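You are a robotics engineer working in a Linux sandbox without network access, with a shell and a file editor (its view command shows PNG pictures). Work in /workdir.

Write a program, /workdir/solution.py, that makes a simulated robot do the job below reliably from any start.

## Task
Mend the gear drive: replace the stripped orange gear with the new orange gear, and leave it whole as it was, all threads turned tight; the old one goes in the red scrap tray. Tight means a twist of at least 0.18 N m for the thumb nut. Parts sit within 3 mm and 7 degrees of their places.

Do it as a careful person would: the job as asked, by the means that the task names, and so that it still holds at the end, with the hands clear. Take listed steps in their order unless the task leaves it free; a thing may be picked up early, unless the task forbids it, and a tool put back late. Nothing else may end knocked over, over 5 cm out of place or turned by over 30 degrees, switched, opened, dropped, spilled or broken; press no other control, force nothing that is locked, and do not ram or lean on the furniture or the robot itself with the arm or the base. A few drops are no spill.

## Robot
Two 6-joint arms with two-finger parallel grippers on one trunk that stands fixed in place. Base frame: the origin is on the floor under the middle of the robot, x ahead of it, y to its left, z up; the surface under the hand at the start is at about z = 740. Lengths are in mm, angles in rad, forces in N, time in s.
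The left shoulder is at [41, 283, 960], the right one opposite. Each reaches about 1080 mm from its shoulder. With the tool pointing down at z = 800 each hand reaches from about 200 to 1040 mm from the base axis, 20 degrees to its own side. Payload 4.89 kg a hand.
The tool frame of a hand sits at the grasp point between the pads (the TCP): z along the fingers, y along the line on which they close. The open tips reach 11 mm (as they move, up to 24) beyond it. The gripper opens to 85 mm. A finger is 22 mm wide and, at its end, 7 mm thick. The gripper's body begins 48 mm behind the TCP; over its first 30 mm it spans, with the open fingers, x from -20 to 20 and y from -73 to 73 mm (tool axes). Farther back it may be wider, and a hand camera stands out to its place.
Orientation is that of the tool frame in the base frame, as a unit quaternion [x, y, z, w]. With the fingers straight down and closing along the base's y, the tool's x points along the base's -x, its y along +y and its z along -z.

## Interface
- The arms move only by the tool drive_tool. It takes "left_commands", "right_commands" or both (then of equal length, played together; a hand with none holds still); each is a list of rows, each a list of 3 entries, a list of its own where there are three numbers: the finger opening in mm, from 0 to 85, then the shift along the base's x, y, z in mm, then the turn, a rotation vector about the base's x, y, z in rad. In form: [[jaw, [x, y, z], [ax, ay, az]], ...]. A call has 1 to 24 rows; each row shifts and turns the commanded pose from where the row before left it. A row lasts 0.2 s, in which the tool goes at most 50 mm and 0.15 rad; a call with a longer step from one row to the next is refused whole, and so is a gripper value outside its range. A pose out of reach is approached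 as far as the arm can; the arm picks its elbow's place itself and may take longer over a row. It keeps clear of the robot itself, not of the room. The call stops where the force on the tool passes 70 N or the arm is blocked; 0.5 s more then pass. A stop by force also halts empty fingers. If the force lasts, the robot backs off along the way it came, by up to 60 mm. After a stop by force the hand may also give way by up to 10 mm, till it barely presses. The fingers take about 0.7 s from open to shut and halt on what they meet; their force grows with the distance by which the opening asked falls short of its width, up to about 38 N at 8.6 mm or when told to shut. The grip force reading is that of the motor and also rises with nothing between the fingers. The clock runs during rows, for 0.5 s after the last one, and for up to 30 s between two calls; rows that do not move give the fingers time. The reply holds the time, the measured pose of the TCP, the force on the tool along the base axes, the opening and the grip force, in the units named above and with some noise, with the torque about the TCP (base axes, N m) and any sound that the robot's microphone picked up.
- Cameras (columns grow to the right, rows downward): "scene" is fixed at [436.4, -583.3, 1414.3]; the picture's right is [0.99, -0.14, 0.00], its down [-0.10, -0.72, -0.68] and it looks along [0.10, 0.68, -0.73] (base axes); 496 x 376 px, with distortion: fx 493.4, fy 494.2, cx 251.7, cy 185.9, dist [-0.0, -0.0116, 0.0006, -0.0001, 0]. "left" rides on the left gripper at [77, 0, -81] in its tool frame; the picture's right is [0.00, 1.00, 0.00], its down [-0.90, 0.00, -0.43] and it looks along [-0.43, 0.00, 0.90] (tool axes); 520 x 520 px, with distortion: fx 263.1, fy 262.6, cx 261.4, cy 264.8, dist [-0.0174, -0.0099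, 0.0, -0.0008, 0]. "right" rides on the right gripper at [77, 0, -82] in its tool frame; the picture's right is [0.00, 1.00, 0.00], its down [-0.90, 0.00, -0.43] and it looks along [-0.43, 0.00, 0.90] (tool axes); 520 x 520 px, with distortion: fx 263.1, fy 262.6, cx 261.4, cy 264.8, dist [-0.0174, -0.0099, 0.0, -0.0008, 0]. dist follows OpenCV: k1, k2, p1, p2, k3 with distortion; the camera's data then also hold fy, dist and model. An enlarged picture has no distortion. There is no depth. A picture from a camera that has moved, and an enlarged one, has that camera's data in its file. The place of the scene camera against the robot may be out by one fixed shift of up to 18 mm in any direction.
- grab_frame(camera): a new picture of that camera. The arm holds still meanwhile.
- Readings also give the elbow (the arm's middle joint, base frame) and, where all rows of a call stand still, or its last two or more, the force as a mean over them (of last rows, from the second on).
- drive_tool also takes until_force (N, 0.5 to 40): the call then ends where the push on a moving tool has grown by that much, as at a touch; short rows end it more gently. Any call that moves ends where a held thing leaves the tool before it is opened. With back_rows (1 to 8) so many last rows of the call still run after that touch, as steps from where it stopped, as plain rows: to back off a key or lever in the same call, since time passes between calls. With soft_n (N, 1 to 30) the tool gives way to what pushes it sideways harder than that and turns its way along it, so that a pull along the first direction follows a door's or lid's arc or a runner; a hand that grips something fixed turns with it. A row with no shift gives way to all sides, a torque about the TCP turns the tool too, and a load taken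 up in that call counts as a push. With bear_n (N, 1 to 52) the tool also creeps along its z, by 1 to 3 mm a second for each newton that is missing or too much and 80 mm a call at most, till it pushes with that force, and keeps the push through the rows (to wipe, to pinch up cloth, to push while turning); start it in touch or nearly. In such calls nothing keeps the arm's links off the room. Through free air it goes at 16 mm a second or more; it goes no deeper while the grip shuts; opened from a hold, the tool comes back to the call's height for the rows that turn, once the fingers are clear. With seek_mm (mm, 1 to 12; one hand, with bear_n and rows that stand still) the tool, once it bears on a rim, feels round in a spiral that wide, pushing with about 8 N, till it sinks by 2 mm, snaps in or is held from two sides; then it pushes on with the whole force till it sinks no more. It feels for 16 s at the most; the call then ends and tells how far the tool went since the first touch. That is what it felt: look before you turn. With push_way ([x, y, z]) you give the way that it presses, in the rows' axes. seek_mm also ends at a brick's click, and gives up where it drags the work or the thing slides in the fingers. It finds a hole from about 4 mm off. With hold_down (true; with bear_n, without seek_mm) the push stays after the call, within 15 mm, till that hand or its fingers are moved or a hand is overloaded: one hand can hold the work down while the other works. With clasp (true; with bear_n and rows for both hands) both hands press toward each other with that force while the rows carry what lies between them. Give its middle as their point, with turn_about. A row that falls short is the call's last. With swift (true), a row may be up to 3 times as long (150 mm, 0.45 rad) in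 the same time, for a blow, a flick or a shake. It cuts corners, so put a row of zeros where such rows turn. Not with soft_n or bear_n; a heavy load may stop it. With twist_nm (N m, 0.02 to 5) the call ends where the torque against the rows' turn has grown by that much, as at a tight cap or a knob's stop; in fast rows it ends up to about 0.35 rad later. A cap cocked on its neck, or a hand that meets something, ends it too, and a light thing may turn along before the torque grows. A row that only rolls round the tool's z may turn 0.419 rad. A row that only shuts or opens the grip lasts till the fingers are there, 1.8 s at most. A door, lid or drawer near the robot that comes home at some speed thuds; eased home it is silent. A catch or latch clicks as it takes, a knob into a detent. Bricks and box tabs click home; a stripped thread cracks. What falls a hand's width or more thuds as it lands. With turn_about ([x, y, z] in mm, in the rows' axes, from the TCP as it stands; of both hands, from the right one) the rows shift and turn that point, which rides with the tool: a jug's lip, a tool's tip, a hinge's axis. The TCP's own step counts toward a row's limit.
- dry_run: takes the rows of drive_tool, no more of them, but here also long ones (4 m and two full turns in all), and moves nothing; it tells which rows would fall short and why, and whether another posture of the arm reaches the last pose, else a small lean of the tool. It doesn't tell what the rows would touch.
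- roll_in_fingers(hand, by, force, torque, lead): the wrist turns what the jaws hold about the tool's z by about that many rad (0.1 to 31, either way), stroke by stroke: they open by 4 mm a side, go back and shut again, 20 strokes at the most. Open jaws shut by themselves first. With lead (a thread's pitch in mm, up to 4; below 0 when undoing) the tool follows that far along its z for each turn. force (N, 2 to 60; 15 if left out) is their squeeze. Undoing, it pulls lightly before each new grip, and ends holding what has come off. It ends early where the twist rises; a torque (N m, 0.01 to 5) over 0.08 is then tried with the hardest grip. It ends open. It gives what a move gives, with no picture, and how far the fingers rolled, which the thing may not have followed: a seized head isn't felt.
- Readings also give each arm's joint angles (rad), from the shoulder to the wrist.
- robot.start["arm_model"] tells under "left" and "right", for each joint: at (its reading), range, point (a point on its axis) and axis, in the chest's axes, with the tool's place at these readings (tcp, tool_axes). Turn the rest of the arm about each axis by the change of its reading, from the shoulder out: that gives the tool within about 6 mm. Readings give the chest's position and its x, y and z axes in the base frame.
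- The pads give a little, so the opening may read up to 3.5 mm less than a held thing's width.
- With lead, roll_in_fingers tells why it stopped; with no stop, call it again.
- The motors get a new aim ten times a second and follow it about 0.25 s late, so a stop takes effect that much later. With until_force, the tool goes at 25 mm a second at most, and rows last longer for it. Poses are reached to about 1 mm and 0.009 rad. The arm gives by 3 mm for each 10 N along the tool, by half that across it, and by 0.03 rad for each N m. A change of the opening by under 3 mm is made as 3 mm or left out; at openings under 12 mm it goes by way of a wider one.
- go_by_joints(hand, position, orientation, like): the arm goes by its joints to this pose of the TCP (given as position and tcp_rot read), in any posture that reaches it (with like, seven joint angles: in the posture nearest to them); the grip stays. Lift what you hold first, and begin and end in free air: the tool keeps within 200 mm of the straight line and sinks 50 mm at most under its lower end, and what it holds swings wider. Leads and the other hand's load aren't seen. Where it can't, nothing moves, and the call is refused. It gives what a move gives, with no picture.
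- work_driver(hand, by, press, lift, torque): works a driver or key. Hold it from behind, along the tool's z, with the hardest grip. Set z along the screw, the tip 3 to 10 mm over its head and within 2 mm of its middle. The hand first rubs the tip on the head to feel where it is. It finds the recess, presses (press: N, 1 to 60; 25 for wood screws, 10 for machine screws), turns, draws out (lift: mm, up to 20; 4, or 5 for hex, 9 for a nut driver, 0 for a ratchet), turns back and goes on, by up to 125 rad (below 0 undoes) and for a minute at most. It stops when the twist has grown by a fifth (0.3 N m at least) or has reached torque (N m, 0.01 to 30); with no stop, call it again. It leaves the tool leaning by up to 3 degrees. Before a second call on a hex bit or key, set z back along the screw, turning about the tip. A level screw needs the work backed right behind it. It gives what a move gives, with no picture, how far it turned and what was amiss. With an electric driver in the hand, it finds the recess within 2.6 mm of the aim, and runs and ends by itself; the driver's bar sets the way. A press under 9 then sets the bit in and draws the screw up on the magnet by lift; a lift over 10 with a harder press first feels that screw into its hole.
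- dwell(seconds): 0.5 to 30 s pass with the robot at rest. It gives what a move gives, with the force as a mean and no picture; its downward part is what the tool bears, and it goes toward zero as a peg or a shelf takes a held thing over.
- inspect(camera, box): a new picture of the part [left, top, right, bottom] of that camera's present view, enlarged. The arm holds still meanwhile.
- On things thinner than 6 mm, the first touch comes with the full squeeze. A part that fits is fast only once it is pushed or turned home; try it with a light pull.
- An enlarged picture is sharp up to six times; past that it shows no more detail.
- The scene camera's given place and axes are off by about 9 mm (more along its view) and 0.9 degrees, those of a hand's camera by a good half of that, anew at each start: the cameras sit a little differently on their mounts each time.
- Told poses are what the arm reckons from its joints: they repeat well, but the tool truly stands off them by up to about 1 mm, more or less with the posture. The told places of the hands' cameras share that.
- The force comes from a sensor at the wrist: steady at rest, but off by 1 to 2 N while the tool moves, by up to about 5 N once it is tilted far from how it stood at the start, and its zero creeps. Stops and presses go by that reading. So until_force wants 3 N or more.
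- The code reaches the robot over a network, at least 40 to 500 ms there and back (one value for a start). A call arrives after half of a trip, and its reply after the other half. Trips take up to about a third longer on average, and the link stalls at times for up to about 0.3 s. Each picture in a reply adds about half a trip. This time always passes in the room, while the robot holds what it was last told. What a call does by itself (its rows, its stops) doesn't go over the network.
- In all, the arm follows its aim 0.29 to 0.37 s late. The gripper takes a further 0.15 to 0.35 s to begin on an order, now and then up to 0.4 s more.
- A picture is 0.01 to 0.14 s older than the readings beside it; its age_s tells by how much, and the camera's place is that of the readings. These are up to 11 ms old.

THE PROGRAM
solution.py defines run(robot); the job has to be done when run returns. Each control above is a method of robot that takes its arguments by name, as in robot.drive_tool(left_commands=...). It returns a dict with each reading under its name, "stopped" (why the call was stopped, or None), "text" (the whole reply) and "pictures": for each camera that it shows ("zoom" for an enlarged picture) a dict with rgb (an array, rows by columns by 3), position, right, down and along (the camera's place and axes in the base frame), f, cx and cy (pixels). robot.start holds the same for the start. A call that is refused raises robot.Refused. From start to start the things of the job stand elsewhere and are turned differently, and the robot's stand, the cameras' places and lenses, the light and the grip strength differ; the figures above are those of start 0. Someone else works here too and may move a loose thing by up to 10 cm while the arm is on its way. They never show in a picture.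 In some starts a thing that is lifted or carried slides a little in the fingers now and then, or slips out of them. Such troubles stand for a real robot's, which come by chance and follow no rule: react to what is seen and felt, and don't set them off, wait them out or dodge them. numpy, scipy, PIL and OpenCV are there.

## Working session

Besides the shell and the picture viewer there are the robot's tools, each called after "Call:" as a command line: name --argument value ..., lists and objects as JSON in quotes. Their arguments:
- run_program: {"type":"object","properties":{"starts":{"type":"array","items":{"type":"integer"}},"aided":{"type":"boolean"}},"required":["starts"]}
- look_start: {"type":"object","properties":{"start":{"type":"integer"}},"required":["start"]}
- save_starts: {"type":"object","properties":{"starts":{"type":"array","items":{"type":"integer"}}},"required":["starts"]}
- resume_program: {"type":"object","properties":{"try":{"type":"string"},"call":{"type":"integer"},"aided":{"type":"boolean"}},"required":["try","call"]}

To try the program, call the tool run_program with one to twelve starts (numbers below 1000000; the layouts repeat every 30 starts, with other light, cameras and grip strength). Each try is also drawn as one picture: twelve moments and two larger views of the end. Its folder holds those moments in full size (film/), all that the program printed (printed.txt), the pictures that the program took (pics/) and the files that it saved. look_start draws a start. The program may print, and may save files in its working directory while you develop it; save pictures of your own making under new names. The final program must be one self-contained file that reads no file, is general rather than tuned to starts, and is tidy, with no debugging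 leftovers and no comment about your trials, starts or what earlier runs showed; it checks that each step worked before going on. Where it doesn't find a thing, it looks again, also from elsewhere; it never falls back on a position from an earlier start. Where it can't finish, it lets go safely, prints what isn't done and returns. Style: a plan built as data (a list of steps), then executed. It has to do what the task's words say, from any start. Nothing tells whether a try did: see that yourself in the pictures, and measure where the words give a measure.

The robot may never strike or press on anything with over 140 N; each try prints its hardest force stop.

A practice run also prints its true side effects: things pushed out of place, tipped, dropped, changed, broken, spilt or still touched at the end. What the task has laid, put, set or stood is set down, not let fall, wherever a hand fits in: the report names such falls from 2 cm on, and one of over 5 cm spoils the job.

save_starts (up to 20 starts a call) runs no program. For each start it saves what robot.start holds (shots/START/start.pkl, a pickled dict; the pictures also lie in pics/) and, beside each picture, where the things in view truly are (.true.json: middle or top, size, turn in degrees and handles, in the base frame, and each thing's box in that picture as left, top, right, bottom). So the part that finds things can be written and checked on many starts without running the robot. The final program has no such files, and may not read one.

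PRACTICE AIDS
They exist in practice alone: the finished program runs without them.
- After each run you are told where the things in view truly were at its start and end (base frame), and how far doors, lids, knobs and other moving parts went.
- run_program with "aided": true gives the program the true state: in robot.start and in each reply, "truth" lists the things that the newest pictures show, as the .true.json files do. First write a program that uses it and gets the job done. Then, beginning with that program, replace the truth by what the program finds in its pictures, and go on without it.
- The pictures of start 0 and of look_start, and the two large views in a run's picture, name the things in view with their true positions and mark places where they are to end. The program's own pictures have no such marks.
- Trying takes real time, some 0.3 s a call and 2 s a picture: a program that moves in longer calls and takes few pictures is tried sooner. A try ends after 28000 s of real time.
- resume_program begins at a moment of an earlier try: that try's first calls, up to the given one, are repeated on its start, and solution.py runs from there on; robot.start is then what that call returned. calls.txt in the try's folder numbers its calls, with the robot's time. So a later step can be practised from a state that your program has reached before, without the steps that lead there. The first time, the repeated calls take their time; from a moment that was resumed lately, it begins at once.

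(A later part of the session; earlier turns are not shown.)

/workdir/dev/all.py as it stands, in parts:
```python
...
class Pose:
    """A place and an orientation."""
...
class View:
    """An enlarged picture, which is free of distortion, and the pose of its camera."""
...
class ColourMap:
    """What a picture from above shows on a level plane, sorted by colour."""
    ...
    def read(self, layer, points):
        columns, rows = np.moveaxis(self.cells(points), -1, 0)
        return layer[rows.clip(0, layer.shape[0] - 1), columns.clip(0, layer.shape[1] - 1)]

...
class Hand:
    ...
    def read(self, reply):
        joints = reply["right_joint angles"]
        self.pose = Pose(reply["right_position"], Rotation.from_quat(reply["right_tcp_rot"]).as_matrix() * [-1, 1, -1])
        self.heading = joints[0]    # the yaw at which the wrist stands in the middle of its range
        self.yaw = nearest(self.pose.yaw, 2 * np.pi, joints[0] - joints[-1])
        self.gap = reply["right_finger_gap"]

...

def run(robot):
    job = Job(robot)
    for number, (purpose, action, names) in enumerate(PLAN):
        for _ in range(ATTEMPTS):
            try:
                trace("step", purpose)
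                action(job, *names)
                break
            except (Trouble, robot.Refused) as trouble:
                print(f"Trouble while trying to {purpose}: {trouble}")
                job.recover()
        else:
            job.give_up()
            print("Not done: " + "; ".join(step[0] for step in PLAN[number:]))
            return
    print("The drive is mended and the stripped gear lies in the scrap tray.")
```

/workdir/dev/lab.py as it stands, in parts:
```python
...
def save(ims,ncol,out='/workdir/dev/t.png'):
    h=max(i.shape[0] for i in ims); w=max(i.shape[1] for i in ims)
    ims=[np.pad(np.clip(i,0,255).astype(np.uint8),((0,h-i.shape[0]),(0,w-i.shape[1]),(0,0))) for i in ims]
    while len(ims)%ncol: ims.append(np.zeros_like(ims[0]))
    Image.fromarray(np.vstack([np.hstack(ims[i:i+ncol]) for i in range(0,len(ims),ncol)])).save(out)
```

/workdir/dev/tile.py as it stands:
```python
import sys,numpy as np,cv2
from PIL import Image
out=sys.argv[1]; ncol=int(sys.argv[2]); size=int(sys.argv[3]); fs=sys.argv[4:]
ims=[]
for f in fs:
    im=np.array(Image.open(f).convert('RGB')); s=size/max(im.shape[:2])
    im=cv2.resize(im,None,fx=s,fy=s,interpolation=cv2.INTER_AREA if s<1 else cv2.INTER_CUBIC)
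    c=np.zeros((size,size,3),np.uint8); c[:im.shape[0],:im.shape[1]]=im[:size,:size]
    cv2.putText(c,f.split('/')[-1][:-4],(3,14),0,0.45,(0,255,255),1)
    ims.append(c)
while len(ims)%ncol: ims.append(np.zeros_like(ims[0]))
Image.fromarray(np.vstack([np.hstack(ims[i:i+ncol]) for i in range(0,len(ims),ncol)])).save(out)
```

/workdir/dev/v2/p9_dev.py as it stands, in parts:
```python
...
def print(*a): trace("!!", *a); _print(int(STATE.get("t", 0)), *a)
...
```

Call:
run_program --starts '[100,101,102,105,106,108,109,110,111,112]' --aided true

```text
start 100: the program ran to its end; ended at 781 s after 531 calls; force stops 0; side effects: none; picture: runs/026_start100/film.png
truly, at the start (base frame, mm): small green gear middle [490.0, -63.0, 782.0], turned -70.0 degrees; new orange gear middle [380.0, -287.0, 752.0], turned -74.0 degrees; large blue gear middle [490.0, -157.0, 782.0], turned -90.0 degrees; wooden strip middle [490.0, -110.0, 792.0], turned -90.0 degrees; thumb nut middle [490.0, -18.0, 802.0], turned -90.0 degrees; thumb nut middle [490.0, -202.0, 802.0], turned -90.0 degrees; stripped orange gear middle [490.0, -106.0, 782.0], turned -90.0 degrees; red scrap tray top [495.0, 125.0, 752.0], turned -90.0 degrees; red scrap tray middle [495.0, 125.0, 760.0], turned -90.0 degrees; gear drive leaflet middle [750.0, -81.0, 873.0], turned -83.0 degrees; drive base middle [490.0, -110.0, 777.0], turned -90.0 degrees; folded red t-shirt middle [660.0, -653.0, 771.0], turned -89.0 degrees; folded blue t-shirt middle [668.0, -648.0, 750.0], turned -91.0 degrees; black work board middle [455.0, -110.0, 747.0], turned -90.0 degrees; yellow painting t-shirt middle [655.0, 421.0, 775.0], its own corners (two of the hem, then the upper outer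 ends) [[660.0, 502.0, 742.0], [678.0, 426.0, 741.0], [557.0, 405.0, 741.0], [728.0, 482.0, 743.0]], the middle of its top edge [602.0, 329.0, 742.0], 17% lying open
truly, at the end (base frame, mm): small green gear middle [490.0, -64.0, 782.0], turned -70.0 degrees; new orange gear middle [490.0, -107.0, 782.0], turned 31.0 degrees; large blue gear middle [490.0, -157.0, 782.0], turned -90.0 degrees; wooden strip middle [433.0, -105.0, 755.0], turned -90.0 degrees; thumb nut middle [409.0, -25.0, 755.0], turned -28.0 degrees; thumb nut middle [392.0, -175.0, 755.0], turned -25.0 degrees; stripped orange gear middle [496.0, 124.0, 756.0], turned 120.0 degrees; red scrap tray top [495.0, 125.0, 752.0], turned -90.0 degrees; drive base middle [490.0, -111.0, 777.0], turned -90.0 degrees; black work board middle [455.0, -110.0, 747.0], turned -90.0 degrees; red scrap tray middle [495.0, 125.0, 760.0], turned -90.0 degrees
294 Trouble while trying to lay the second nut aside: the second nut has slipped out of the fingers
332 Trouble while trying to lay the strip aside: the strip has slipped out of the fingers
443 Trouble while trying to put the stripped gear in the scrap tray: the old gear has slipped out of the fingers
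564 Trouble while trying to put the strip back: the strip has slipped out of the fingers
611 Trouble while trying to put the strip back: the fingers could not get round the strip
638 Trouble while trying to put the strip back: the fingers could not get round the strip
666 Trouble while trying to put the strip back: the fingers could not get round the strip
694 Trouble while trying to put the strip back: the fingers could not get round the strip
721 Trouble while trying to put the strip back: the fingers could not get round the strip
748 Trouble while trying to put the strip back: the fingers could not get round the strip
775 Trouble while trying to put the strip back: the fingers could not get round the strip
781 Not done: put the strip back; put the second nut on its stud; screw the second nut down; tighten the second nut; put the first nut on its stud; screw the first nut down; tighten the first nut; check that the drive is whole; check that the stripped gear lies in the tray; draw the hand clear

start 101: the program ran to its end; ended at 1003 s after 595 calls; force stops 0; side effects: none; picture: runs/026_start101/film.png
truly, at the start (base frame, mm): small green gear middle [490.0, -63.0, 782.0], turned -70.0 degrees; new orange gear middle [582.0, -170.0, 752.0], turned 15.0 degrees; large blue gear middle [490.0, -157.0, 782.0], turned -90.0 degrees; wooden strip middle [490.0, -110.0, 792.0], turned -90.0 degrees; thumb nut middle [490.0, -18.0, 802.0], turned -90.0 degrees; thumb nut middle [490.0, -202.0, 802.0], turned -90.0 degrees; stripped orange gear middle [490.0, -106.0, 782.0], turned -90.0 degrees; red scrap tray top [495.0, 125.0, 752.0], turned -90.0 degrees; red scrap tray middle [495.0, 125.0, 760.0], turned -90.0 degrees; drive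 base middle [490.0, -110.0, 777.0], turned -90.0 degrees; gear drive leaflet middle [796.0, -55.0, 873.0], turned -101.0 degrees; black work board middle [455.0, -110.0, 747.0], turned -90.0 degrees; yellow painting t-shirt middle [655.0, 421.0, 775.0], its own corners (two of the hem, then the upper outer ends) [[660.0, 502.0, 742.0], [678.0, 426.0, 741.0], [557.0, 405.0, 741.0], [728.0, 482.0, 743.0]], the middle of its top edge [602.0, 329.0, 742.0], 17% lying open; folded red t-shirt middle [660.0, -653.0, 771.0], turned -89.0 degrees; folded blue t-shirt middle [668.0, -648.0, 750.0], turned -91.0 degrees
truly, at the end (base frame, mm): small green gear middle [490.0, -64.0, 782.0], turned -69.0 degrees; new orange gear middle [490.0, -106.0, 782.0], turned 120.0 degrees; large blue gear middle [489.0, -157.0, 782.0], turned -91.0 degrees; wooden strip middle [490.0, -110.0, 792.0], turned -91.0 degrees; thumb nut middle [491.0, -18.0, 802.0], turned -149.0 degrees; thumb nut middle [489.0, -202.0, 802.0], turned -68.0 degrees; stripped orange gear middle [496.0, 128.0, 756.0], turned -57.0 degrees; red scrap tray top [495.0, 125.0, 752.0], turned -90.0 degrees; red scrap tray middle [495.0, 125.0, 760.0], turned -90.0 degrees; drive base middle [490.0, -110.0, 777.0], turned -90.0 degrees; black work board middle [455.0, -110.0, 747.0], turned -90.0 degrees; gear drive leaflet middle [796.0, -55.0, 873.0], turned -101.0 degrees
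342 Trouble while trying to lay the second nut aside: the second nut has slipped out of the fingers
426 Trouble while trying to put the stripped gear in the scrap tray: the old gear has slipped out of the fingers
1002 The drive is mended and the stripped gear lies in the scrap tray.

start 102: the program ran to its end; ended at 993 s after 600 calls; force stops 0; side effects: none; picture: runs/026_start102/film.png
truly, at the start (base frame, mm): small green gear middle [440.0, -113.0, 782.0], turned -70.0 degrees; new orange gear middle [320.0, -362.0, 752.0], turned 160.0 degrees; large blue gear middle [440.0, -206.0, 782.0], turned -90.0 degrees; wooden strip middle [440.0, -160.0, 792.0], turned -90.0 degrees; thumb nut middle [440.0, -68.0, 802.0], turned -90.0 degrees; thumb nut middle [440.0, -252.0, 802.0], turned -90.0 degrees; stripped orange gear middle [440.0, -155.0, 782.0], turned -90.0 degrees; red scrap tray top [445.0, 75.0, 752.0], turned -90.0 degrees; red scrap tray middle [445.0, 75.0, 760.0], turned -90.0 degrees; gear drive leaflet middle [736.0, -70.0, 873.0], turned -92.0 degrees; folded red t-shirt middle [610.0, -703.0, 771.0], turned -89.0 degrees; yellow painting t-shirt middle [605.0, 371.0, 775.0], its own corners (two of the hem, then the upper outer ends) [[609.0, 452.0, 742.0], [628.0, 376.0, 741.0], [507.0, 355.0, 741.0], [678.0, 432.0, 743.0]], the middle of its top edge [552.0, 279.0, 742.0], 17% lying open; folded blue t-shirt middle [619.0, -698.0, 750.0], turned -91.0 degrees; drive base middle [440.0, -160.0, 777.0], turned -90.0 degrees; black work board middle [405.0, -160.0, 747.0], turned -90.0 degrees
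truly, at the end (base frame, mm): small green gear middle [440.0, -114.0, 782.0], turned -70.0 degrees; new orange gear middle [440.0, -156.0, 782.0], turned -91.0 degrees; large blue gear middle [440.0, -206.0, 782.0], turned -91.0 degrees; wooden strip middle [441.0, -160.0, 792.0], turned -91.0 degrees; thumb nut middle [441.0, -68.0, 802.0], turned -2.0 degrees; thumb nut middle [439.0, -252.0, 802.0], turned -145.0 degrees; stripped orange gear middle [445.0, 74.0, 756.0], turned 179.0 degrees; red scrap tray top [445.0, 75.0, 752.0], turned -90.0 degrees; red scrap tray middle [445.0, 75.0, 760.0], turned -90.0 degrees; drive base middle [440.0, -160.0, 777.0], turned -90.0 degrees; gear drive leaflet middle [736.0, -70.0, 873.0], turned -92.0 degrees; black work board middle [405.0, -160.0, 747.0], turned -90.0 degrees; yellow painting t-shirt middle [605.0, 371.0, 775.0], its own corners (two of the hem, then the upper outer ends) [[609.0, 452.0, 742.0], [628.0, 376.0, 741.0], [507.0, 355.0, 741.0], [678.0, 432.0, 743.0]], the middle of its top edge [552.0, 279.0, 742.0], 17% lying open
361 Trouble while trying to lay the second nut aside: the second nut has slipped out of the fingers
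646 Trouble while trying to put the second nut on its stud: the second nut has slipped out of the fingers
992 The drive is mended and the stripped gear lies in the scrap tray.

start 105: the program ran to its end; ended at 1545 s after 844 calls; force stops 0; side effects: none; picture: runs/026_start105/film.png
truly, at the start (base frame, mm): small green gear middle [490.0, -63.0, 782.0], turned -70.0 degrees; new orange gear middle [523.0, -265.0, 752.0], turned 76.0 degrees; large blue gear middle [490.0, -156.0, 782.0], turned -90.0 degrees; wooden strip middle [490.0, -110.0, 792.0], turned -90.0 degrees; thumb nut middle [490.0, -18.0, 802.0], turned -90.0 degrees; thumb nut middle [490.0, -202.0, 802.0], turned -90.0 degrees; stripped orange gear middle [490.0, -105.0, 782.0], turned -90.0 degrees; red scrap tray top [495.0, 125.0, 752.0], turned -90.0 degrees; red scrap tray middle [495.0, 125.0, 760.0], turned -90.0 degrees; yellow painting t-shirt middle [655.0, 421.0, 775.0], its own corners (two of the hem, then the upper outer ends) [[659.0, 502.0, 742.0], [678.0, 426.0, 741.0], [557.0, 405.0, 741.0], [728.0, 482.0, 743.0]], the middle of its top edge [602.0, 329.0, 742.0], 17% lying open; drive base middle [490.0, -110.0, 777.0], turned -90.0 degrees; black work board middle [455.0, -110.0, 747.0], turned -90.0 degrees; gear drive leaflet middle [797.0, -75.0, 873.0], turned -86.0 degrees; folded red t-shirt middle [660.0, -653.0, 771.0], turned -89.0 degrees
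truly, at the end (base frame, mm): small green gear middle [490.0, -63.0, 782.0], turned -70.0 degrees; new orange gear middle [490.0, -104.0, 782.0], turned 150.0 degrees; large blue gear middle [490.0, -155.0, 782.0], turned -91.0 degrees; wooden strip middle [490.0, -108.0, 792.0], turned -91.0 degrees; thumb nut middle [490.0, -17.0, 802.0], turned 70.0 degrees; thumb nut middle [489.0, -201.0, 802.0], turned -71.0 degrees; stripped orange gear middle [494.0, 127.0, 756.0], turned 180.0 degrees; red scrap tray top [495.0, 126.0, 752.0], turned -90.0 degrees; red scrap tray middle [495.0, 126.0, 760.0], turned -90.0 degrees; drive base middle [490.0, -109.0, 777.0], turned -90.0 degrees; black work board middle [455.0, -109.0, 747.0], turned -90.0 degrees
358 Trouble while trying to lay the second nut aside: the second nut has slipped out of the fingers
409 Trouble while trying to lay the strip aside: the strip has slipped out of the fingers
539 Trouble while trying to put the new gear on its peg: the fingers missed the new gear
702 Trouble while trying to put the second nut on its stud: the second nut has slipped out of the fingers
1016 Trouble while trying to put the second nut on its stud: the arm was stopped (stopped in row 5 (right hand): the held thing left the tool; the commanded pose is now the measured one)
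1545 The drive is mended and the stripped gear lies in the scrap tray.

start 106: the program ran to its end; ended at 901 s after 613 calls; force stops 0; side effects: none; picture: runs/026_start106/film.png
truly, at the start (base frame, mm): small green gear middle [490.0, -13.0, 782.0], turned -70.0 degrees; new orange gear middle [368.0, -84.0, 752.0], turned 144.0 degrees; large blue gear middle [490.0, -107.0, 782.0], turned -90.0 degrees; wooden strip middle [490.0, -60.0, 792.0], turned -90.0 degrees; thumb nut middle [490.0, 32.0, 802.0], turned -90.0 degrees; thumb nut middle [490.0, -152.0, 802.0], turned -90.0 degrees; stripped orange gear middle [490.0, -56.0, 782.0], turned -90.0 degrees; red scrap tray top [495.0, 175.0, 752.0], turned -90.0 degrees; yellow painting t-shirt middle [655.0, 471.0, 775.0], its own corners (two of the hem, then the upper outer ends) [[660.0, 552.0, 742.0], [678.0, 476.0, 741.0], [557.0, 455.0, 741.0], [728.0, 532.0, 743.0]], the middle of its top edge [602.0, 379.0, 742.0], 17% lying open; red scrap tray middle [495.0, 175.0, 760.0], turned -90.0 degrees; drive base middle [490.0, -60.0, 777.0], turned -90.0 degrees; gear drive leaflet middle [804.0, 66.0, 873.0], turned -100.0 degrees; black work board middle [455.0, -60.0, 747.0], turned -90.0 degrees; folded red t-shirt middle [660.0, -603.0, 771.0], turned -89.0 degrees
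truly, at the end (base frame, mm): small green gear middle [491.0, -14.0, 782.0], turned -70.0 degrees; new orange gear middle [491.0, -55.0, 782.0], turned -149.0 degrees; large blue gear middle [490.0, -106.0, 782.0], turned -90.0 degrees; wooden strip middle [490.0, -60.0, 792.0], turned -90.0 degrees; thumb nut middle [491.0, 32.0, 802.0], turned 145.0 degrees; thumb nut middle [489.0, -152.0, 802.0], turned -72.0 degrees; stripped orange gear middle [495.0, 173.0, 756.0], turned -180.0 degrees; red scrap tray top [495.0, 175.0, 752.0], turned -90.0 degrees; red scrap tray middle [495.0, 175.0, 760.0], turned -90.0 degrees; drive base middle [490.0, -60.0, 777.0], turned -90.0 degrees; black work board middle [455.0, -60.0, 747.0], turned -90.0 degrees; gear drive leaflet middle [804.0, 66.0, 873.0], turned -100.0 degrees; yellow painting t-shirt middle [655.0, 471.0, 775.0], its own corners (two of the hem, then the upper outer ends) [[660.0, 552.0, 742.0], [678.0, 476.0, 741.0], [557.0, 455.0, 741.0], [728.0, 532.0, 743.0]], the middle of its top edge [602.0, 379.0, 742.0], 17% lying open
310 Trouble while trying to lay the second nut aside: the second nut has slipped out of the fingers
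348 Trouble while trying to lay the strip aside: the strip has slipped out of the fingers
469 Trouble while trying to put the strip back: the strip has slipped out of the fingers
901 The drive is mended and the stripped gear lies in the scrap tray.

start 108: the program ran to its end; ended at 145 s after 100 calls; force stops 0; side effects: none; picture: runs/026_start108/film.png
truly, at the start (base frame, mm): small green gear middle [490.0, -63.0, 782.0], turned -70.0 degrees; new orange gear middle [545.0, -300.0, 752.0], turned -11.0 degrees; large blue gear middle [490.0, -157.0, 782.0], turned -90.0 degrees; wooden strip middle [490.0, -110.0, 792.0], turned -90.0 degrees; thumb nut middle [490.0, -18.0, 802.0], turned -90.0 degrees; thumb nut middle [490.0, -202.0, 802.0], turned -90.0 degrees; stripped orange gear middle [490.0, -106.0, 782.0], turned -90.0 degrees; red scrap tray top [495.0, 125.0, 752.0], turned -90.0 degrees; red scrap tray middle [495.0, 125.0, 760.0], turned -90.0 degrees; folded red t-shirt middle [660.0, -653.0, 771.0], turned -89.0 degrees; folded blue t-shirt middle [668.0, -648.0, 750.0], turned -91.0 degrees; gear drive leaflet middle [768.0, -59.0, 873.0], turned -89.0 degrees; drive base middle [490.0, -110.0, 777.0], turned -90.0 degrees; yellow painting t-shirt middle [655.0, 421.0, 775.0], its own corners (two of the hem, then the upper outer ends) [[660.0, 502.0, 742.0], [678.0, 426.0, 741.0], [557.0, 405.0, 741.0], [728.0, 482.0, 743.0]], the middle of its top edge [602.0, 329.0, 742.0], 17% lying open; black work board middle [455.0, -110.0, 747.0], turned -90.0 degrees
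truly, at the end (base frame, mm): small green gear middle [490.0, -63.0, 782.0], turned -70.0 degrees; new orange gear middle [545.0, -300.0, 752.0], turned -11.0 degrees; large blue gear middle [490.0, -157.0, 782.0], turned -90.0 degrees; wooden strip middle [490.0, -110.0, 792.0], turned -90.0 degrees; thumb nut middle [490.0, -18.0, 802.0], turned -90.0 degrees; thumb nut middle [490.0, -202.0, 802.0], turned -90.0 degrees; stripped orange gear middle [490.0, -106.0, 782.0], turned -90.0 degrees; red scrap tray top [495.0, 125.0, 752.0], turned -90.0 degrees; red scrap tray middle [495.0, 125.0, 760.0], turned -90.0 degrees; drive base middle [490.0, -110.0, 777.0], turned -90.0 degrees; black work board middle [455.0, -110.0, 747.0], turned -90.0 degrees; gear drive leaflet middle [768.0, -59.0, 873.0], turned -89.0 degrees
22 Trouble while trying to find the new gear: the board is not in view
39 Trouble while trying to find the new gear: the board is not in view
56 Trouble while trying to find the new gear: the board is not in view
72 Trouble while trying to find the new gear: the board is not in view
89 Trouble while trying to find the new gear: the board is not in view
106 Trouble while trying to find the new gear: the board is not in view
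123 Trouble while trying to find the new gear: the board is not in view
140 Trouble while trying to find the new gear: the board is not in view
145 Not done: find the new gear; feel the height of the board; calibrate the hand's camera; measure the drive; choose places for the nuts; unscrew the first nut; lay the first nut aside; unscrew the second nut; lay the second nut aside; lay the strip aside; put the stripped gear in the scrap tray; put the new gear on its peg; put the strip back; put the second nut on its stud; screw the second nut down; tighten the second nut; put the first nut on its stud; screw the first nut down; tighten the first nut; check that the drive is whole; check that the stripped gear lies in the tray; draw the hand clear

start 109: the program ran to its end; ended at 1387 s after 877 calls; force stops 0; side effects: none; picture: runs/026_start109/film.png
truly, at the start (base frame, mm): small green gear middle [490.0, -63.0, 782.0], turned -70.0 degrees; new orange gear middle [519.0, -281.0, 752.0], turned -24.0 degrees; large blue gear middle [490.0, -156.0, 782.0], turned -90.0 degrees; wooden strip middle [490.0, -110.0, 792.0], turned -90.0 degrees; thumb nut middle [490.0, -18.0, 802.0], turned -90.0 degrees; thumb nut middle [490.0, -202.0, 802.0], turned -90.0 degrees; stripped orange gear middle [490.0, -105.0, 782.0], turned -90.0 degrees; red scrap tray top [495.0, 125.0, 752.0], turned -90.0 degrees; red scrap tray middle [495.0, 125.0, 760.0], turned -90.0 degrees; gear drive leaflet middle [766.0, -54.0, 873.0], turned -100.0 degrees; drive base middle [490.0, -110.0, 777.0], turned -90.0 degrees; black work board middle [455.0, -110.0, 747.0], turned -90.0 degrees; yellow painting t-shirt middle [655.0, 421.0, 775.0], its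 own corners (two of the hem, then the upper outer ends) [[659.0, 502.0, 742.0], [678.0, 426.0, 741.0], [557.0, 405.0, 741.0], [728.0, 482.0, 743.0]], the middle of its top edge [602.0, 329.0, 742.0], 17% lying open; folded red t-shirt middle [660.0, -653.0, 771.0], turned -89.0 degrees; folded blue t-shirt middle [669.0, -648.0, 750.0], turned -91.0 degrees
truly, at the end (base frame, mm): small green gear middle [490.0, -64.0, 782.0], turned -79.0 degrees; new orange gear middle [490.0, -106.0, 782.0], turned 32.0 degrees; large blue gear middle [490.0, -156.0, 782.0], turned -90.0 degrees; wooden strip middle [490.0, -111.0, 792.0], turned -90.0 degrees; thumb nut middle [491.0, -18.0, 802.0], turned -76.0 degrees; thumb nut middle [489.0, -202.0, 802.0], turned -139.0 degrees; stripped orange gear middle [495.0, 125.0, 756.0], turned -90.0 degrees; red scrap tray top [495.0, 125.0, 752.0], turned -90.0 degrees; red scrap tray middle [495.0, 125.0, 760.0], turned -90.0 degrees; drive base middle [490.0, -110.0, 777.0], turned -90.0 degrees; gear drive leaflet middle [766.0, -54.0, 873.0], turned -100.0 degrees; black work board middle [455.0, -110.0, 747.0], turned -90.0 degrees
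315 Trouble while trying to lay the second nut aside: the second nut has slipped out of the fingers
386 Trouble while trying to lay the second nut aside: the arm was stopped (stopped in row 22 (right hand): the held thing left the tool; the commanded pose is now the measured one)
506 Trouble while trying to lay the strip aside: the strip has slipped out of the fingers
627 Trouble while trying to put the stripped gear in the scrap tray: the old gear has slipped out of the fingers
685 Trouble while trying to put the stripped gear in the scrap tray: the fingers missed the old gear
905 Trouble while trying to put the second nut on its stud: the second nut has slipped out of the fingers
1226 Trouble while trying to put the first nut on its stud: the first nut has slipped out of the fingers
1386 The drive is mended and the stripped gear lies in the scrap tray.

start 110: the program ran to its end; ended at 1507 s after 883 calls; force stops 1, the hardest at 70 N; side effects: none; picture: runs/026_start110/film.png
truly, at the start (base frame, mm): small green gear middle [440.0, -163.0, 782.0], turned -70.0 degrees; new orange gear middle [336.0, -248.0, 752.0], turned 135.0 degrees; large blue gear middle [440.0, -256.0, 782.0], turned -90.0 degrees; wooden strip middle [440.0, -210.0, 792.0], turned -90.0 degrees; thumb nut middle [440.0, -118.0, 802.0], turned -90.0 degrees; thumb nut middle [440.0, -302.0, 802.0], turned -90.0 degrees; stripped orange gear middle [440.0, -205.0, 782.0], turned -90.0 degrees; red scrap tray top [445.0, 25.0, 752.0], turned -90.0 degrees; red scrap tray middle [445.0, 25.0, 760.0], turned -90.0 degrees; drive base middle [440.0, -210.0, 777.0], turned -90.0 degrees; black work board middle [405.0, -210.0, 747.0], turned -90.0 degrees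; gear drive leaflet middle [716.0, -165.0, 873.0], turned -98.0 degrees
truly, at the end (base frame, mm): small green gear middle [441.0, -164.0, 782.0], turned -73.0 degrees; new orange gear middle [441.0, -206.0, 782.0], turned -179.0 degrees; large blue gear middle [440.0, -256.0, 782.0], turned -90.0 degrees; wooden strip middle [441.0, -210.0, 792.0], turned -91.0 degrees; thumb nut middle [441.0, -118.0, 802.0], turned -149.0 degrees; thumb nut middle [439.0, -302.0, 802.0], turned -69.0 degrees; stripped orange gear middle [446.0, 24.0, 756.0], turned 180.0 degrees; red scrap tray top [445.0, 25.0, 752.0], turned -90.0 degrees; red scrap tray middle [445.0, 25.0, 760.0], turned -90.0 degrees; drive base middle [440.0, -210.0, 777.0], turned -90.0 degrees; black work board middle [405.0, -210.0, 747.0], turned -90.0 degrees; gear drive leaflet middle [716.0, -165.0, 873.0], turned -98.0 degrees
37 Trouble while trying to feel the height of the board: the bare board was not felt
242 Trouble while trying to lay the first nut aside: the first nut has slipped out of the fingers
655 Trouble while trying to lay the second nut aside: the second nut has slipped out of the fingers
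778 Trouble while trying to put the new gear on its peg: the new gear has slipped out of the fingers
901 Trouble while trying to put the strip back: the strip has slipped out of the fingers
973 Trouble while trying to put the strip back: the arm was stopped (stopped in row 1 (right hand): the force on the tool passed its limit at 70 N (the readings are from after the stop); the commanded pose is now the measured one)
1506 The drive is mended and the stripped gear lies in the scrap tray.

start 111: the program ran to its end; ended at 1348 s after 807 calls; force stops 0; side effects: none; picture: runs/026_start111/film.png
truly, at the start (base frame, mm): small green gear middle [440.0, -163.0, 782.0], turned -70.0 degrees; new orange gear middle [337.0, -269.0, 752.0], turned -100.0 degrees; large blue gear middle [440.0, -256.0, 782.0], turned -90.0 degrees; wooden strip middle [440.0, -210.0, 792.0], turned -90.0 degrees; thumb nut middle [440.0, -118.0, 802.0], turned -90.0 degrees; thumb nut middle [440.0, -302.0, 802.0], turned -90.0 degrees; stripped orange gear middle [440.0, -205.0, 782.0], turned -90.0 degrees; red scrap tray top [445.0, 25.0, 752.0], turned -90.0 degrees; red scrap tray middle [445.0, 25.0, 760.0], turned -90.0 degrees; gear drive leaflet middle [733.0, -135.0, 873.0], turned -91.0 degrees; drive base middle [440.0, -210.0, 777.0], turned -90.0 degrees; black work board middle [405.0, -210.0, 747.0], turned -90.0 degrees; yellow painting t-shirt middle [605.0, 321.0, 775.0], its own corners (two of the hem, then the upper outer ends) [[609.0, 402.0, 742.0], [628.0, 326.0, 741.0], [507.0, 305.0, 741.0], [678.0, 382.0, 743.0]], the middle of its top edge [552.0, 229.0, 742.0], 17% lying open
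truly, at the end (base frame, mm): small green gear middle [441.0, -163.0, 782.0], turned -72.0 degrees; new orange gear middle [440.0, -205.0, 782.0], turned 32.0 degrees; large blue gear middle [440.0, -256.0, 782.0], turned -95.0 degrees; wooden strip middle [440.0, -210.0, 792.0], turned -91.0 degrees; thumb nut middle [441.0, -118.0, 802.0], turned -73.0 degrees; thumb nut middle [439.0, -302.0, 802.0], turned 30.0 degrees; stripped orange gear middle [446.0, 24.0, 756.0], turned 180.0 degrees; red scrap tray top [445.0, 25.0, 752.0], turned -90.0 degrees; red scrap tray middle [445.0, 25.0, 760.0], turned -90.0 degrees; drive base middle [440.0, -210.0, 777.0], turned -90.0 degrees; black work board middle [405.0, -210.0, 747.0], turned -90.0 degrees; gear drive leaflet middle [733.0, -135.0, 873.0], turned -91.0 degrees
200 Trouble while trying to lay the first nut aside: the first nut has slipped out of the fingers
760 Trouble while trying to put the new gear on its peg: the new gear does not go on as it is held
830 Trouble while trying to put the strip back: the strip has slipped out of the fingers
1348 The drive is mended and the stripped gear lies in the scrap tray.

start 112: the program ran to its end; ended at 7584 s after 4371 calls; force stops 0; side effects: none; picture: runs/026_start112/film.png
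truly, at the start (base frame, mm): small green gear middle [590.0, -63.0, 782.0], turned -70.0 degrees; new orange gear middle [589.0, -276.0, 752.0], turned -43.0 degrees; large blue gear middle [590.0, -157.0, 782.0], turned -90.0 degrees; wooden strip middle [590.0, -110.0, 792.0], turned -90.0 degrees; thumb nut middle [590.0, -18.0, 802.0], turned -90.0 degrees; thumb nut middle [590.0, -202.0, 802.0], turned -90.0 degrees; stripped orange gear middle [590.0, -106.0, 782.0], turned -90.0 degrees; red scrap tray top [595.0, 125.0, 752.0], turned -90.0 degrees; red scrap tray middle [595.0, 125.0, 760.0], turned -90.0 degrees; drive base middle [590.0, -110.0, 777.0], turned -90.0 degrees; black work board middle [555.0, -110.0, 747.0], turned -90.0 degrees; yellow painting t-shirt middle [755.0, 421.0, 775.0], its own corners (two of the hem, then the upper outer ends) [[760.0, 502.0, 742.0], [778.0, 426.0, 741.0], [657.0, 405.0, 741.0], [828.0, 482.0, 743.0]], the middle of its top edge [702.0, 329.0, 742.0], 17% lying open; gear drive leaflet middle [844.0, -92.0, 873.0], turned -89.0 degrees
truly, at the end (base frame, mm): small green gear middle [590.0, -62.0, 782.0], turned -68.0 degrees; new orange gear middle [589.0, -105.0, 782.0], turned 1.0 degrees; large blue gear middle [589.0, -155.0, 782.0], turned -91.0 degrees; wooden strip middle [590.0, -109.0, 792.0], turned -91.0 degrees; thumb nut middle [590.0, -17.0, 802.0], turned -146.0 degrees; stripped orange gear middle [596.0, 124.0, 756.0], turned 180.0 degrees; red scrap tray top [595.0, 125.0, 752.0], turned -90.0 degrees; red scrap tray middle [595.0, 125.0, 760.0], turned -90.0 degrees; drive base middle [590.0, -109.0, 777.0], turned -90.0 degrees; black work board middle [555.0, -110.0, 747.0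], turned -90.0 degrees; gear drive leaflet middle [844.0, -92.0, 873.0], turned -89.0 degrees
584 Trouble while trying to put the strip back: the strip has slipped out of the fingers
665 Trouble while trying to put the strip back: the strip has slipped out of the fingers
763 Trouble while trying to put the strip back: the strip did not come down on a level place
844 Trouble while trying to put the strip back: the arm was stopped (stopped in row 15 (right hand): the held thing left the tool; the commanded pose is now the measured one)
1220 Trouble while trying to put the first nut on its stud: the first nut has slipped out of the fingers
2131 Trouble while trying to put the first nut on its stud: the first nut is nowhere to be seen
3031 Trouble while trying to put the first nut on its stud: the first nut is nowhere to be seen
3950 Trouble while trying to put the first nut on its stud: the first nut is nowhere to be seen
4855 Trouble while trying to put the first nut on its stud: the first nut is nowhere to be seen
5771 Trouble while trying to put the first nut on its stud: the first nut is nowhere to be seen
6680 Trouble while trying to put the first nut on its stud: the first nut is nowhere to be seen
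7577 Trouble while trying to put the first nut on its stud: the first nut is nowhere to be seen
7583 Not done: put the first nut on its stud; screw the first nut down; tighten the first nut; check that the drive is whole; check that the stripped gear lies in the tray; draw the hand clear
```

```bash
cd /workdir; ls runs/026_start108/pics | head -8; cat dev/cp.py; cat dev/tr.sh
```

```text
000_left.json
000_left.png
000_right.json
000_right.png
000_scene.json
000_scene.png
006_zoom.json
006_zoom.png
import sys,glob,subprocess
def pics(run):
    calls=[int(l.split()[0]) for l in open(f'/workdir/runs/{run}/calls.txt') if l.split()[-1]=='inspect']
    fs=sorted(glob.glob(f'/workdir/runs/{run}/pics/*_zoom.png'),key=lambda f:int(f.split('/')[-1].split('_')[0]))
    return dict(zip(calls,fs))
if __name__=='__main__':
    # cp.py ncol size run:call,call ...
    fs=[]
    for a in sys.argv[3:]:
        run,cs=a.split(':'); p=pics(run)
        fs+=[p[int(c)] for c in cs.split(',')]
    subprocess.run(['python','/workdir/dev/tile.py','/workdir/dev/t.png',sys.argv[1],sys.argv[2],*fs])
#!/bin/bash
# tr.sh run from to : compact trace
awk -v a=$2 -v b=$3 '$1>=a && $1<=b' /workdir/runs/$1/trace.txt | grep -v -E "^[0-9]+ [0-9]+ (drive gear|nut |survey)" | sed 's/the force on the tool changed by as much as/force/; s/Trouble while trying to/T:/; s/   TRUE/TRUE/' | cut -c1-${4:-170}
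```

View /workdir/runs/026_start108/film.png

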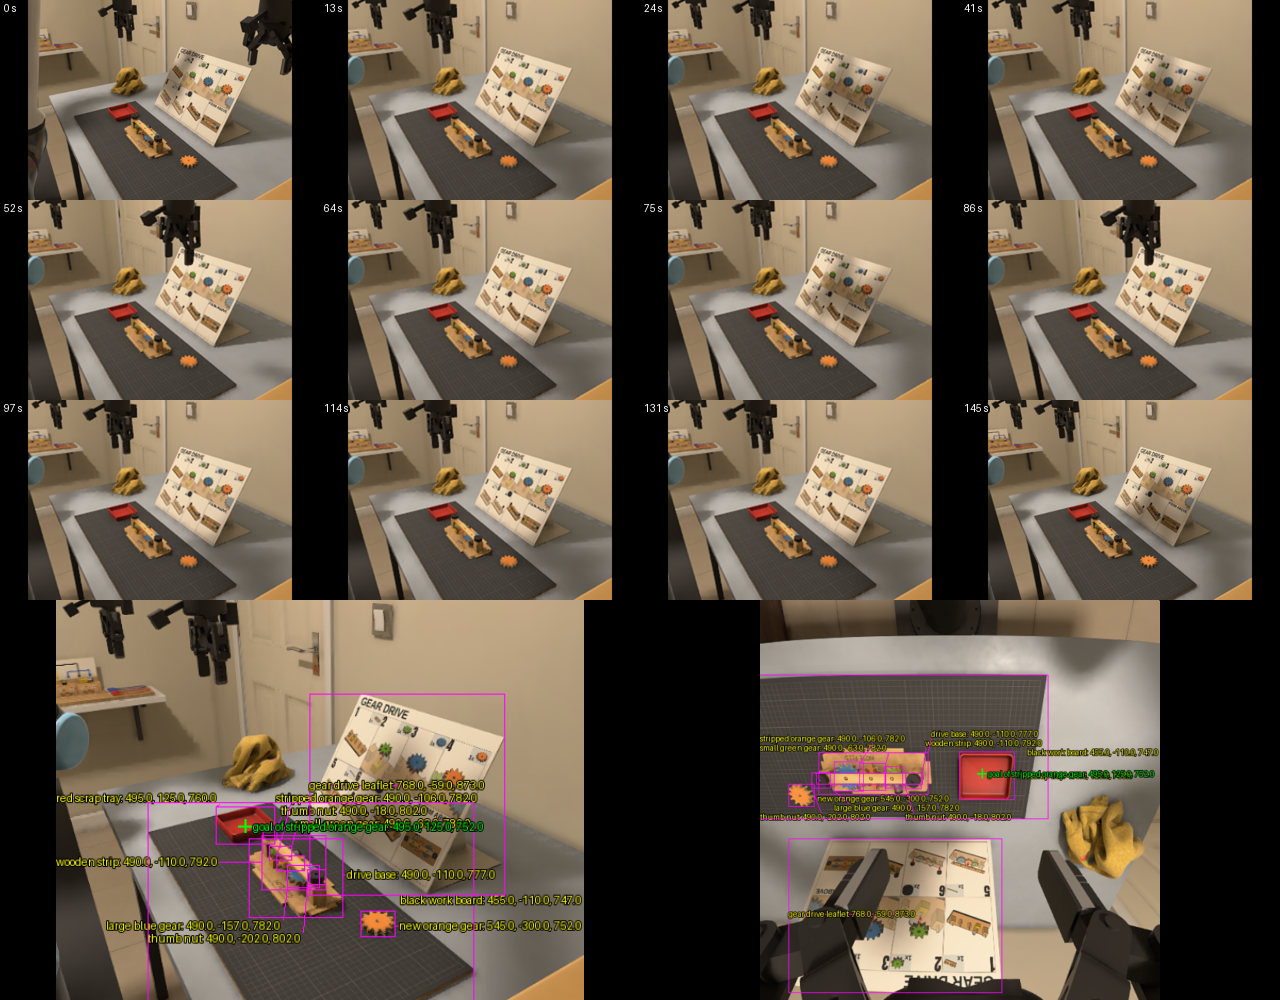

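```bash
cd /workdir/dev; cat lab.py; cat > w1.py <<'E'
import sys,json,glob
exec(open('/workdir/dev/all.py').read().replace('def run(','def run_('))
def trace(*a): pass
from PIL import Image
def load(f):
    d=json.load(open(f.replace('.png','.json'))); d['rgb']=np.array(Image.open(f).convert('RGB')); return d
if __name__=='__main__':
    f='/workdir/runs/026_start108/pics/006_zoom.png'
    p=load(f); print({k:v for k,v in p.items() if k!='rgb'})
    v=View(p,Pose()); c=ColourMap(v,748,2.0)
    grey = c.inside & (c.saturation < 0.3)
    levels = c.value[grey].clip(0, 255).astype(np.uint8)
    split = cv2.threshold(levels, 0, 255, cv2.THRESH_OTSU)[0]
    dark = np.median(levels[levels <= split]); print(split,dark)
    even = cv2.morphologyEx(c.value, cv2.MORPH_GRADIENT, np.ones((3, 3))) < 0.22 * c.value
    low=c.value < (dark + 2 * split) / 3
    Image.fromarray(np.hstack([c.value.clip(0,255),grey*255,even*255,low*255]).astype(np.uint8)).save('t.png')
E
python w1.py
```

```text
import re,json,glob,numpy as np,cv2,time
from PIL import Image
from cp import pics
def load(*parts):
    g={'trace':lambda *a:None}
    exec(''.join(open(f'/workdir/dev/{p}').read() for p in parts),g)
    return g
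def pose_of(g,txt):
    x,y,z,yaw,lx,ly=map(float,re.match(r'\((\S+) (\S+) (\S+) y(\S+) l(\S+),(\S+)\)',txt).groups())
    D=np.pi/180
    return g['Pose']((x,y,z),g['turned']([lx*D,ly*D,0])@g['turned']([0,0,yaw*D]))
def mount(g,run):
    l=[l for l in open(f'/workdir/runs/{run}/trace.txt') if ' calibrated ' in l][-1]
    m=re.search(r'MOUNT (.*)',l)
    if m:
        v=np.array(json.loads(m[1])); return g['Pose'](v[:3],g['turned'](v[3:]))
    return pose_of(g,l[l.rindex('('):].strip())
def view(g,run,call,m=None):
    f=pics(run)[call]; d=json.load(open(f[:-3]+'json')); d['rgb']=np.array(Image.open(f).convert('RGB'))
    return g['View'](d,m or mount(g,run))
def save(ims,ncol,out='/workdir/dev/t.png'):
    h=max(i.shape[0] for i in ims); w=max(i.shape[1] for i in ims)
    ims=[np.pad(np.clip(i,0,255).astype(np.uint8),((0,h-i.shape[0]),(0,w-i.shape[1]),(0,0))) for i in ims]
    while len(ims)%ncol: ims.append(np.zeros_like(ims[0]))
    Image.fromarray(np.vstack([np.hstack(ims[i:i+ncol]) for i in range(0,len(ims),ncol)])).save(out)
{'position': [422.8, -109.6, 1182.0], 'right': [-0.0006, 1.0, 0.0004], 'down': [0.9025, 0.0003, 0.4307], 'along': [0.4307, 0.0006, -0.9025], 'f': 235.6, 'cx': 260.2, 'cy': 265.4, 'age_s': 0.033}
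77.0 58.0
```

View /workdir/dev/t.png

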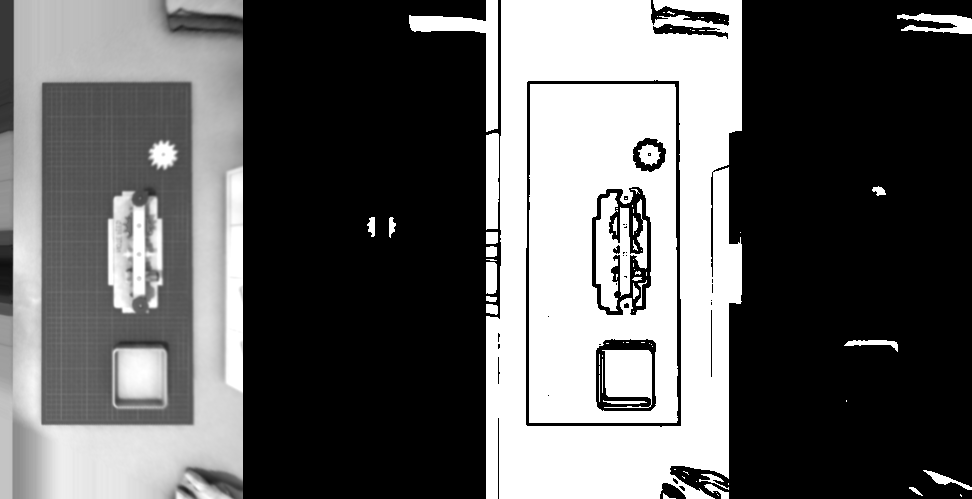

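Call:
save_starts --starts '[200,201,202,203,204,205,206,207,208,209,210,211,212,213,214,215,216,217,218,219]'

```text
shots/200: start.pkl, pics/000_scene.true.json, pics/000_right.true.json, pics/000_left.true.json
shots/201: start.pkl, pics/000_scene.true.json, pics/000_right.true.json, pics/000_left.true.json
shots/202: start.pkl, pics/000_scene.true.json, pics/000_right.true.json, pics/000_left.true.json
shots/203: start.pkl, pics/000_scene.true.json, pics/000_right.true.json, pics/000_left.true.json
shots/204: start.pkl, pics/000_scene.true.json, pics/000_right.true.json, pics/000_left.true.json
shots/205: start.pkl, pics/000_scene.true.json, pics/000_right.true.json, pics/000_left.true.json
shots/206: start.pkl, pics/000_scene.true.json, pics/000_right.true.json, pics/000_left.true.json
shots/207: start.pkl, pics/000_scene.true.json, pics/000_right.true.json, pics/000_left.true.json
shots/208: start.pkl, pics/000_scene.true.json, pics/000_right.true.json, pics/000_left.true.json
shots/209: start.pkl, pics/000_scene.true.json, pics/000_right.true.json, pics/000_left.true.json
shots/210: start.pkl, pics/000_scene.true.json, pics/000_right.true.json, pics/000_left.true.json
shots/211: start.pkl, pics/000_scene.true.json, pics/000_right.true.json, pics/000_left.true.json
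shots/212: start.pkl, pics/000_scene.true.json, pics/000_right.true.json, pics/000_left.true.json
shots/213: start.pkl, pics/000_scene.true.json, pics/000_right.true.json, pics/000_left.true.json
shots/214: start.pkl, pics/000_scene.true.json, pics/000_right.true.json, pics/000_left.true.json
shots/215: start.pkl, pics/000_scene.true.json, pics/000_right.true.json, pics/000_left.true.json
shots/216: start.pkl, pics/000_scene.true.json, pics/000_right.true.json, pics/000_left.true.json
shots/217: start.pkl, pics/000_scene.true.json, pics/000_right.true.json, pics/000_left.true.json
shots/218: start.pkl, pics/000_scene.true.json, pics/000_right.true.json, pics/000_left.true.json
shots/219: start.pkl, pics/000_scene.true.json, pics/000_right.true.json, pics/000_left.true.json
```

```bash
cd /workdir; ls shots | tr '\n' ' '; ls shots/200 shots/200/pics; ls runs | wc -l
```

```text
0 1 10 11 12 13 14 15 16 17 18 19 2 20 200 201 202 203 204 205 206 207 208 209 21 210 211 212 213 214 215 216 217 218 219 22 23 24 25 26 27 28 29 3 4 5 6 7 8 9 shots/200:
pics
start.pkl

shots/200/pics:
000_left.json
000_left.png
000_left.true.json
000_right.json
000_right.png
000_right.true.json
000_scene.json
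000_scene.png
000_scene.true.json
75
```

Call:
save_starts --starts '[220,221,222,223,224,225,226,227,228,229,230,231,232,233,234,235,236,237,238,239]'

```text
shots/220: start.pkl, pics/000_scene.true.json, pics/000_right.true.json, pics/000_left.true.json
shots/221: start.pkl, pics/000_scene.true.json, pics/000_right.true.json, pics/000_left.true.json
shots/222: start.pkl, pics/000_scene.true.json, pics/000_right.true.json, pics/000_left.true.json
shots/223: start.pkl, pics/000_scene.true.json, pics/000_right.true.json, pics/000_left.true.json
shots/224: start.pkl, pics/000_scene.true.json, pics/000_right.true.json, pics/000_left.true.json
shots/225: start.pkl, pics/000_scene.true.json, pics/000_right.true.json, pics/000_left.true.json
shots/226: start.pkl, pics/000_scene.true.json, pics/000_right.true.json, pics/000_left.true.json
shots/227: start.pkl, pics/000_scene.true.json, pics/000_right.true.json, pics/000_left.true.json
shots/228: start.pkl, pics/000_scene.true.json, pics/000_right.true.json, pics/000_left.true.json
shots/229: start.pkl, pics/000_scene.true.json, pics/000_right.true.json, pics/000_left.true.json
shots/230: start.pkl, pics/000_scene.true.json, pics/000_right.true.json, pics/000_left.true.json
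shots/231: start.pkl, pics/000_scene.true.json, pics/000_right.true.json, pics/000_left.true.json
shots/232: start.pkl, pics/000_scene.true.json, pics/000_right.true.json, pics/000_left.true.json
shots/233: start.pkl, pics/000_scene.true.json, pics/000_right.true.json, pics/000_left.true.json
shots/234: start.pkl, pics/000_scene.true.json, pics/000_right.true.json, pics/000_left.true.json
shots/235: start.pkl, pics/000_scene.true.json, pics/000_right.true.json, pics/000_left.true.json
shots/236: start.pkl, pics/000_scene.true.json, pics/000_right.true.json, pics/000_left.true.json
shots/237: start.pkl, pics/000_scene.true.json, pics/000_right.true.json, pics/000_left.true.json
shots/238: start.pkl, pics/000_scene.true.json, pics/000_right.true.json, pics/000_left.true.json
shots/239: start.pkl, pics/000_scene.true.json, pics/000_right.true.json, pics/000_left.true.json
```

Call:
save_starts --starts '[240,241,242,243,244,245,246,247,248,249,250,251,252,253,254,255,256,257,258,259]'

```text
shots/240: start.pkl, pics/000_scene.true.json, pics/000_right.true.json, pics/000_left.true.json
shots/241: start.pkl, pics/000_scene.true.json, pics/000_right.true.json, pics/000_left.true.json
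shots/242: start.pkl, pics/000_scene.true.json, pics/000_right.true.json, pics/000_left.true.json
shots/243: start.pkl, pics/000_scene.true.json, pics/000_right.true.json, pics/000_left.true.json
shots/244: start.pkl, pics/000_scene.true.json, pics/000_right.true.json, pics/000_left.true.json
shots/245: start.pkl, pics/000_scene.true.json, pics/000_right.true.json, pics/000_left.true.json
shots/246: start.pkl, pics/000_scene.true.json, pics/000_right.true.json, pics/000_left.true.json
shots/247: start.pkl, pics/000_scene.true.json, pics/000_right.true.json, pics/000_left.true.json
shots/248: start.pkl, pics/000_scene.true.json, pics/000_right.true.json, pics/000_left.true.json
shots/249: start.pkl, pics/000_scene.true.json, pics/000_right.true.json, pics/000_left.true.json
shots/250: start.pkl, pics/000_scene.true.json, pics/000_right.true.json, pics/000_left.true.json
shots/251: start.pkl, pics/000_scene.true.json, pics/000_right.true.json, pics/000_left.true.json
shots/252: start.pkl, pics/000_scene.true.json, pics/000_right.true.json, pics/000_left.true.json
shots/253: start.pkl, pics/000_scene.true.json, pics/000_right.true.json, pics/000_left.true.json
shots/254: start.pkl, pics/000_scene.true.json, pics/000_right.true.json, pics/000_left.true.json
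shots/255: start.pkl, pics/000_scene.true.json, pics/000_right.true.json, pics/000_left.true.json
shots/256: start.pkl, pics/000_scene.true.json, pics/000_right.true.json, pics/000_left.true.json
shots/257: start.pkl, pics/000_scene.true.json, pics/000_right.true.json, pics/000_left.true.json
shots/258: start.pkl, pics/000_scene.true.json, pics/000_right.true.json, pics/000_left.true.json
shots/259: start.pkl, pics/000_scene.true.json, pics/000_right.true.json, pics/000_left.true.json
```

Call:
save_starts --starts '[260,261,262,263,264,265,266,267,268,269,270,271,272,273,274,275,276,277,278,279]'

```text
shots/260: start.pkl, pics/000_scene.true.json, pics/000_right.true.json, pics/000_left.true.json
shots/261: start.pkl, pics/000_scene.true.json, pics/000_right.true.json, pics/000_left.true.json
shots/262: start.pkl, pics/000_scene.true.json, pics/000_right.true.json, pics/000_left.true.json
shots/263: start.pkl, pics/000_scene.true.json, pics/000_right.true.json, pics/000_left.true.json
shots/264: start.pkl, pics/000_scene.true.json, pics/000_right.true.json, pics/000_left.true.json
shots/265: start.pkl, pics/000_scene.true.json, pics/000_right.true.json, pics/000_left.true.json
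shots/266: start.pkl, pics/000_scene.true.json, pics/000_right.true.json, pics/000_left.true.json
shots/267: start.pkl, pics/000_scene.true.json, pics/000_right.true.json, pics/000_left.true.json
shots/268: start.pkl, pics/000_scene.true.json, pics/000_right.true.json, pics/000_left.true.json
shots/269: start.pkl, pics/000_scene.true.json, pics/000_right.true.json, pics/000_left.true.json
shots/270: start.pkl, pics/000_scene.true.json, pics/000_right.true.json, pics/000_left.true.json
shots/271: start.pkl, pics/000_scene.true.json, pics/000_right.true.json, pics/000_left.true.json
shots/272: start.pkl, pics/000_scene.true.json, pics/000_right.true.json, pics/000_left.true.json
shots/273: start.pkl, pics/000_scene.true.json, pics/000_right.true.json, pics/000_left.true.json
shots/274: start.pkl, pics/000_scene.true.json, pics/000_right.true.json, pics/000_left.true.json
shots/275: start.pkl, pics/000_scene.true.json, pics/000_right.true.json, pics/000_left.true.json
shots/276: start.pkl, pics/000_scene.true.json, pics/000_right.true.json, pics/000_left.true.json
shots/277: start.pkl, pics/000_scene.true.json, pics/000_right.true.json, pics/000_left.true.json
shots/278: start.pkl, pics/000_scene.true.json, pics/000_right.true.json, pics/000_left.true.json
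shots/279: start.pkl, pics/000_scene.true.json, pics/000_right.true.json, pics/000_left.true.json
```

Call:
save_starts --starts '[280,281,282,283,284,285,286,287,288,289,290,291,292,293,294,295,296,297,298,299]'

```text
shots/280: start.pkl, pics/000_scene.true.json, pics/000_right.true.json, pics/000_left.true.json
shots/281: start.pkl, pics/000_scene.true.json, pics/000_right.true.json, pics/000_left.true.json
shots/282: start.pkl, pics/000_scene.true.json, pics/000_right.true.json, pics/000_left.true.json
shots/283: start.pkl, pics/000_scene.true.json, pics/000_right.true.json, pics/000_left.true.json
shots/284: start.pkl, pics/000_scene.true.json, pics/000_right.true.json, pics/000_left.true.json
shots/285: start.pkl, pics/000_scene.true.json, pics/000_right.true.json, pics/000_left.true.json
shots/286: start.pkl, pics/000_scene.true.json, pics/000_right.true.json, pics/000_left.true.json
shots/287: start.pkl, pics/000_scene.true.json, pics/000_right.true.json, pics/000_left.true.json
shots/288: start.pkl, pics/000_scene.true.json, pics/000_right.true.json, pics/000_left.true.json
shots/289: start.pkl, pics/000_scene.true.json, pics/000_right.true.json, pics/000_left.true.json
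shots/290: start.pkl, pics/000_scene.true.json, pics/000_right.true.json, pics/000_left.true.json
shots/291: start.pkl, pics/000_scene.true.json, pics/000_right.true.json, pics/000_left.true.json
shots/292: start.pkl, pics/000_scene.true.json, pics/000_right.true.json, pics/000_left.true.json
shots/293: start.pkl, pics/000_scene.true.json, pics/000_right.true.json, pics/000_left.true.json
shots/294: start.pkl, pics/000_scene.true.json, pics/000_right.true.json, pics/000_left.true.json
shots/295: start.pkl, pics/000_scene.true.json, pics/000_right.true.json, pics/000_left.true.json
shots/296: start.pkl, pics/000_scene.true.json, pics/000_right.true.json, pics/000_left.true.json
shots/297: start.pkl, pics/000_scene.true.json, pics/000_right.true.json, pics/000_left.true.json
shots/298: start.pkl, pics/000_scene.true.json, pics/000_right.true.json, pics/000_left.true.json
shots/299: start.pkl, pics/000_scene.true.json, pics/000_right.true.json, pics/000_left.true.json
```

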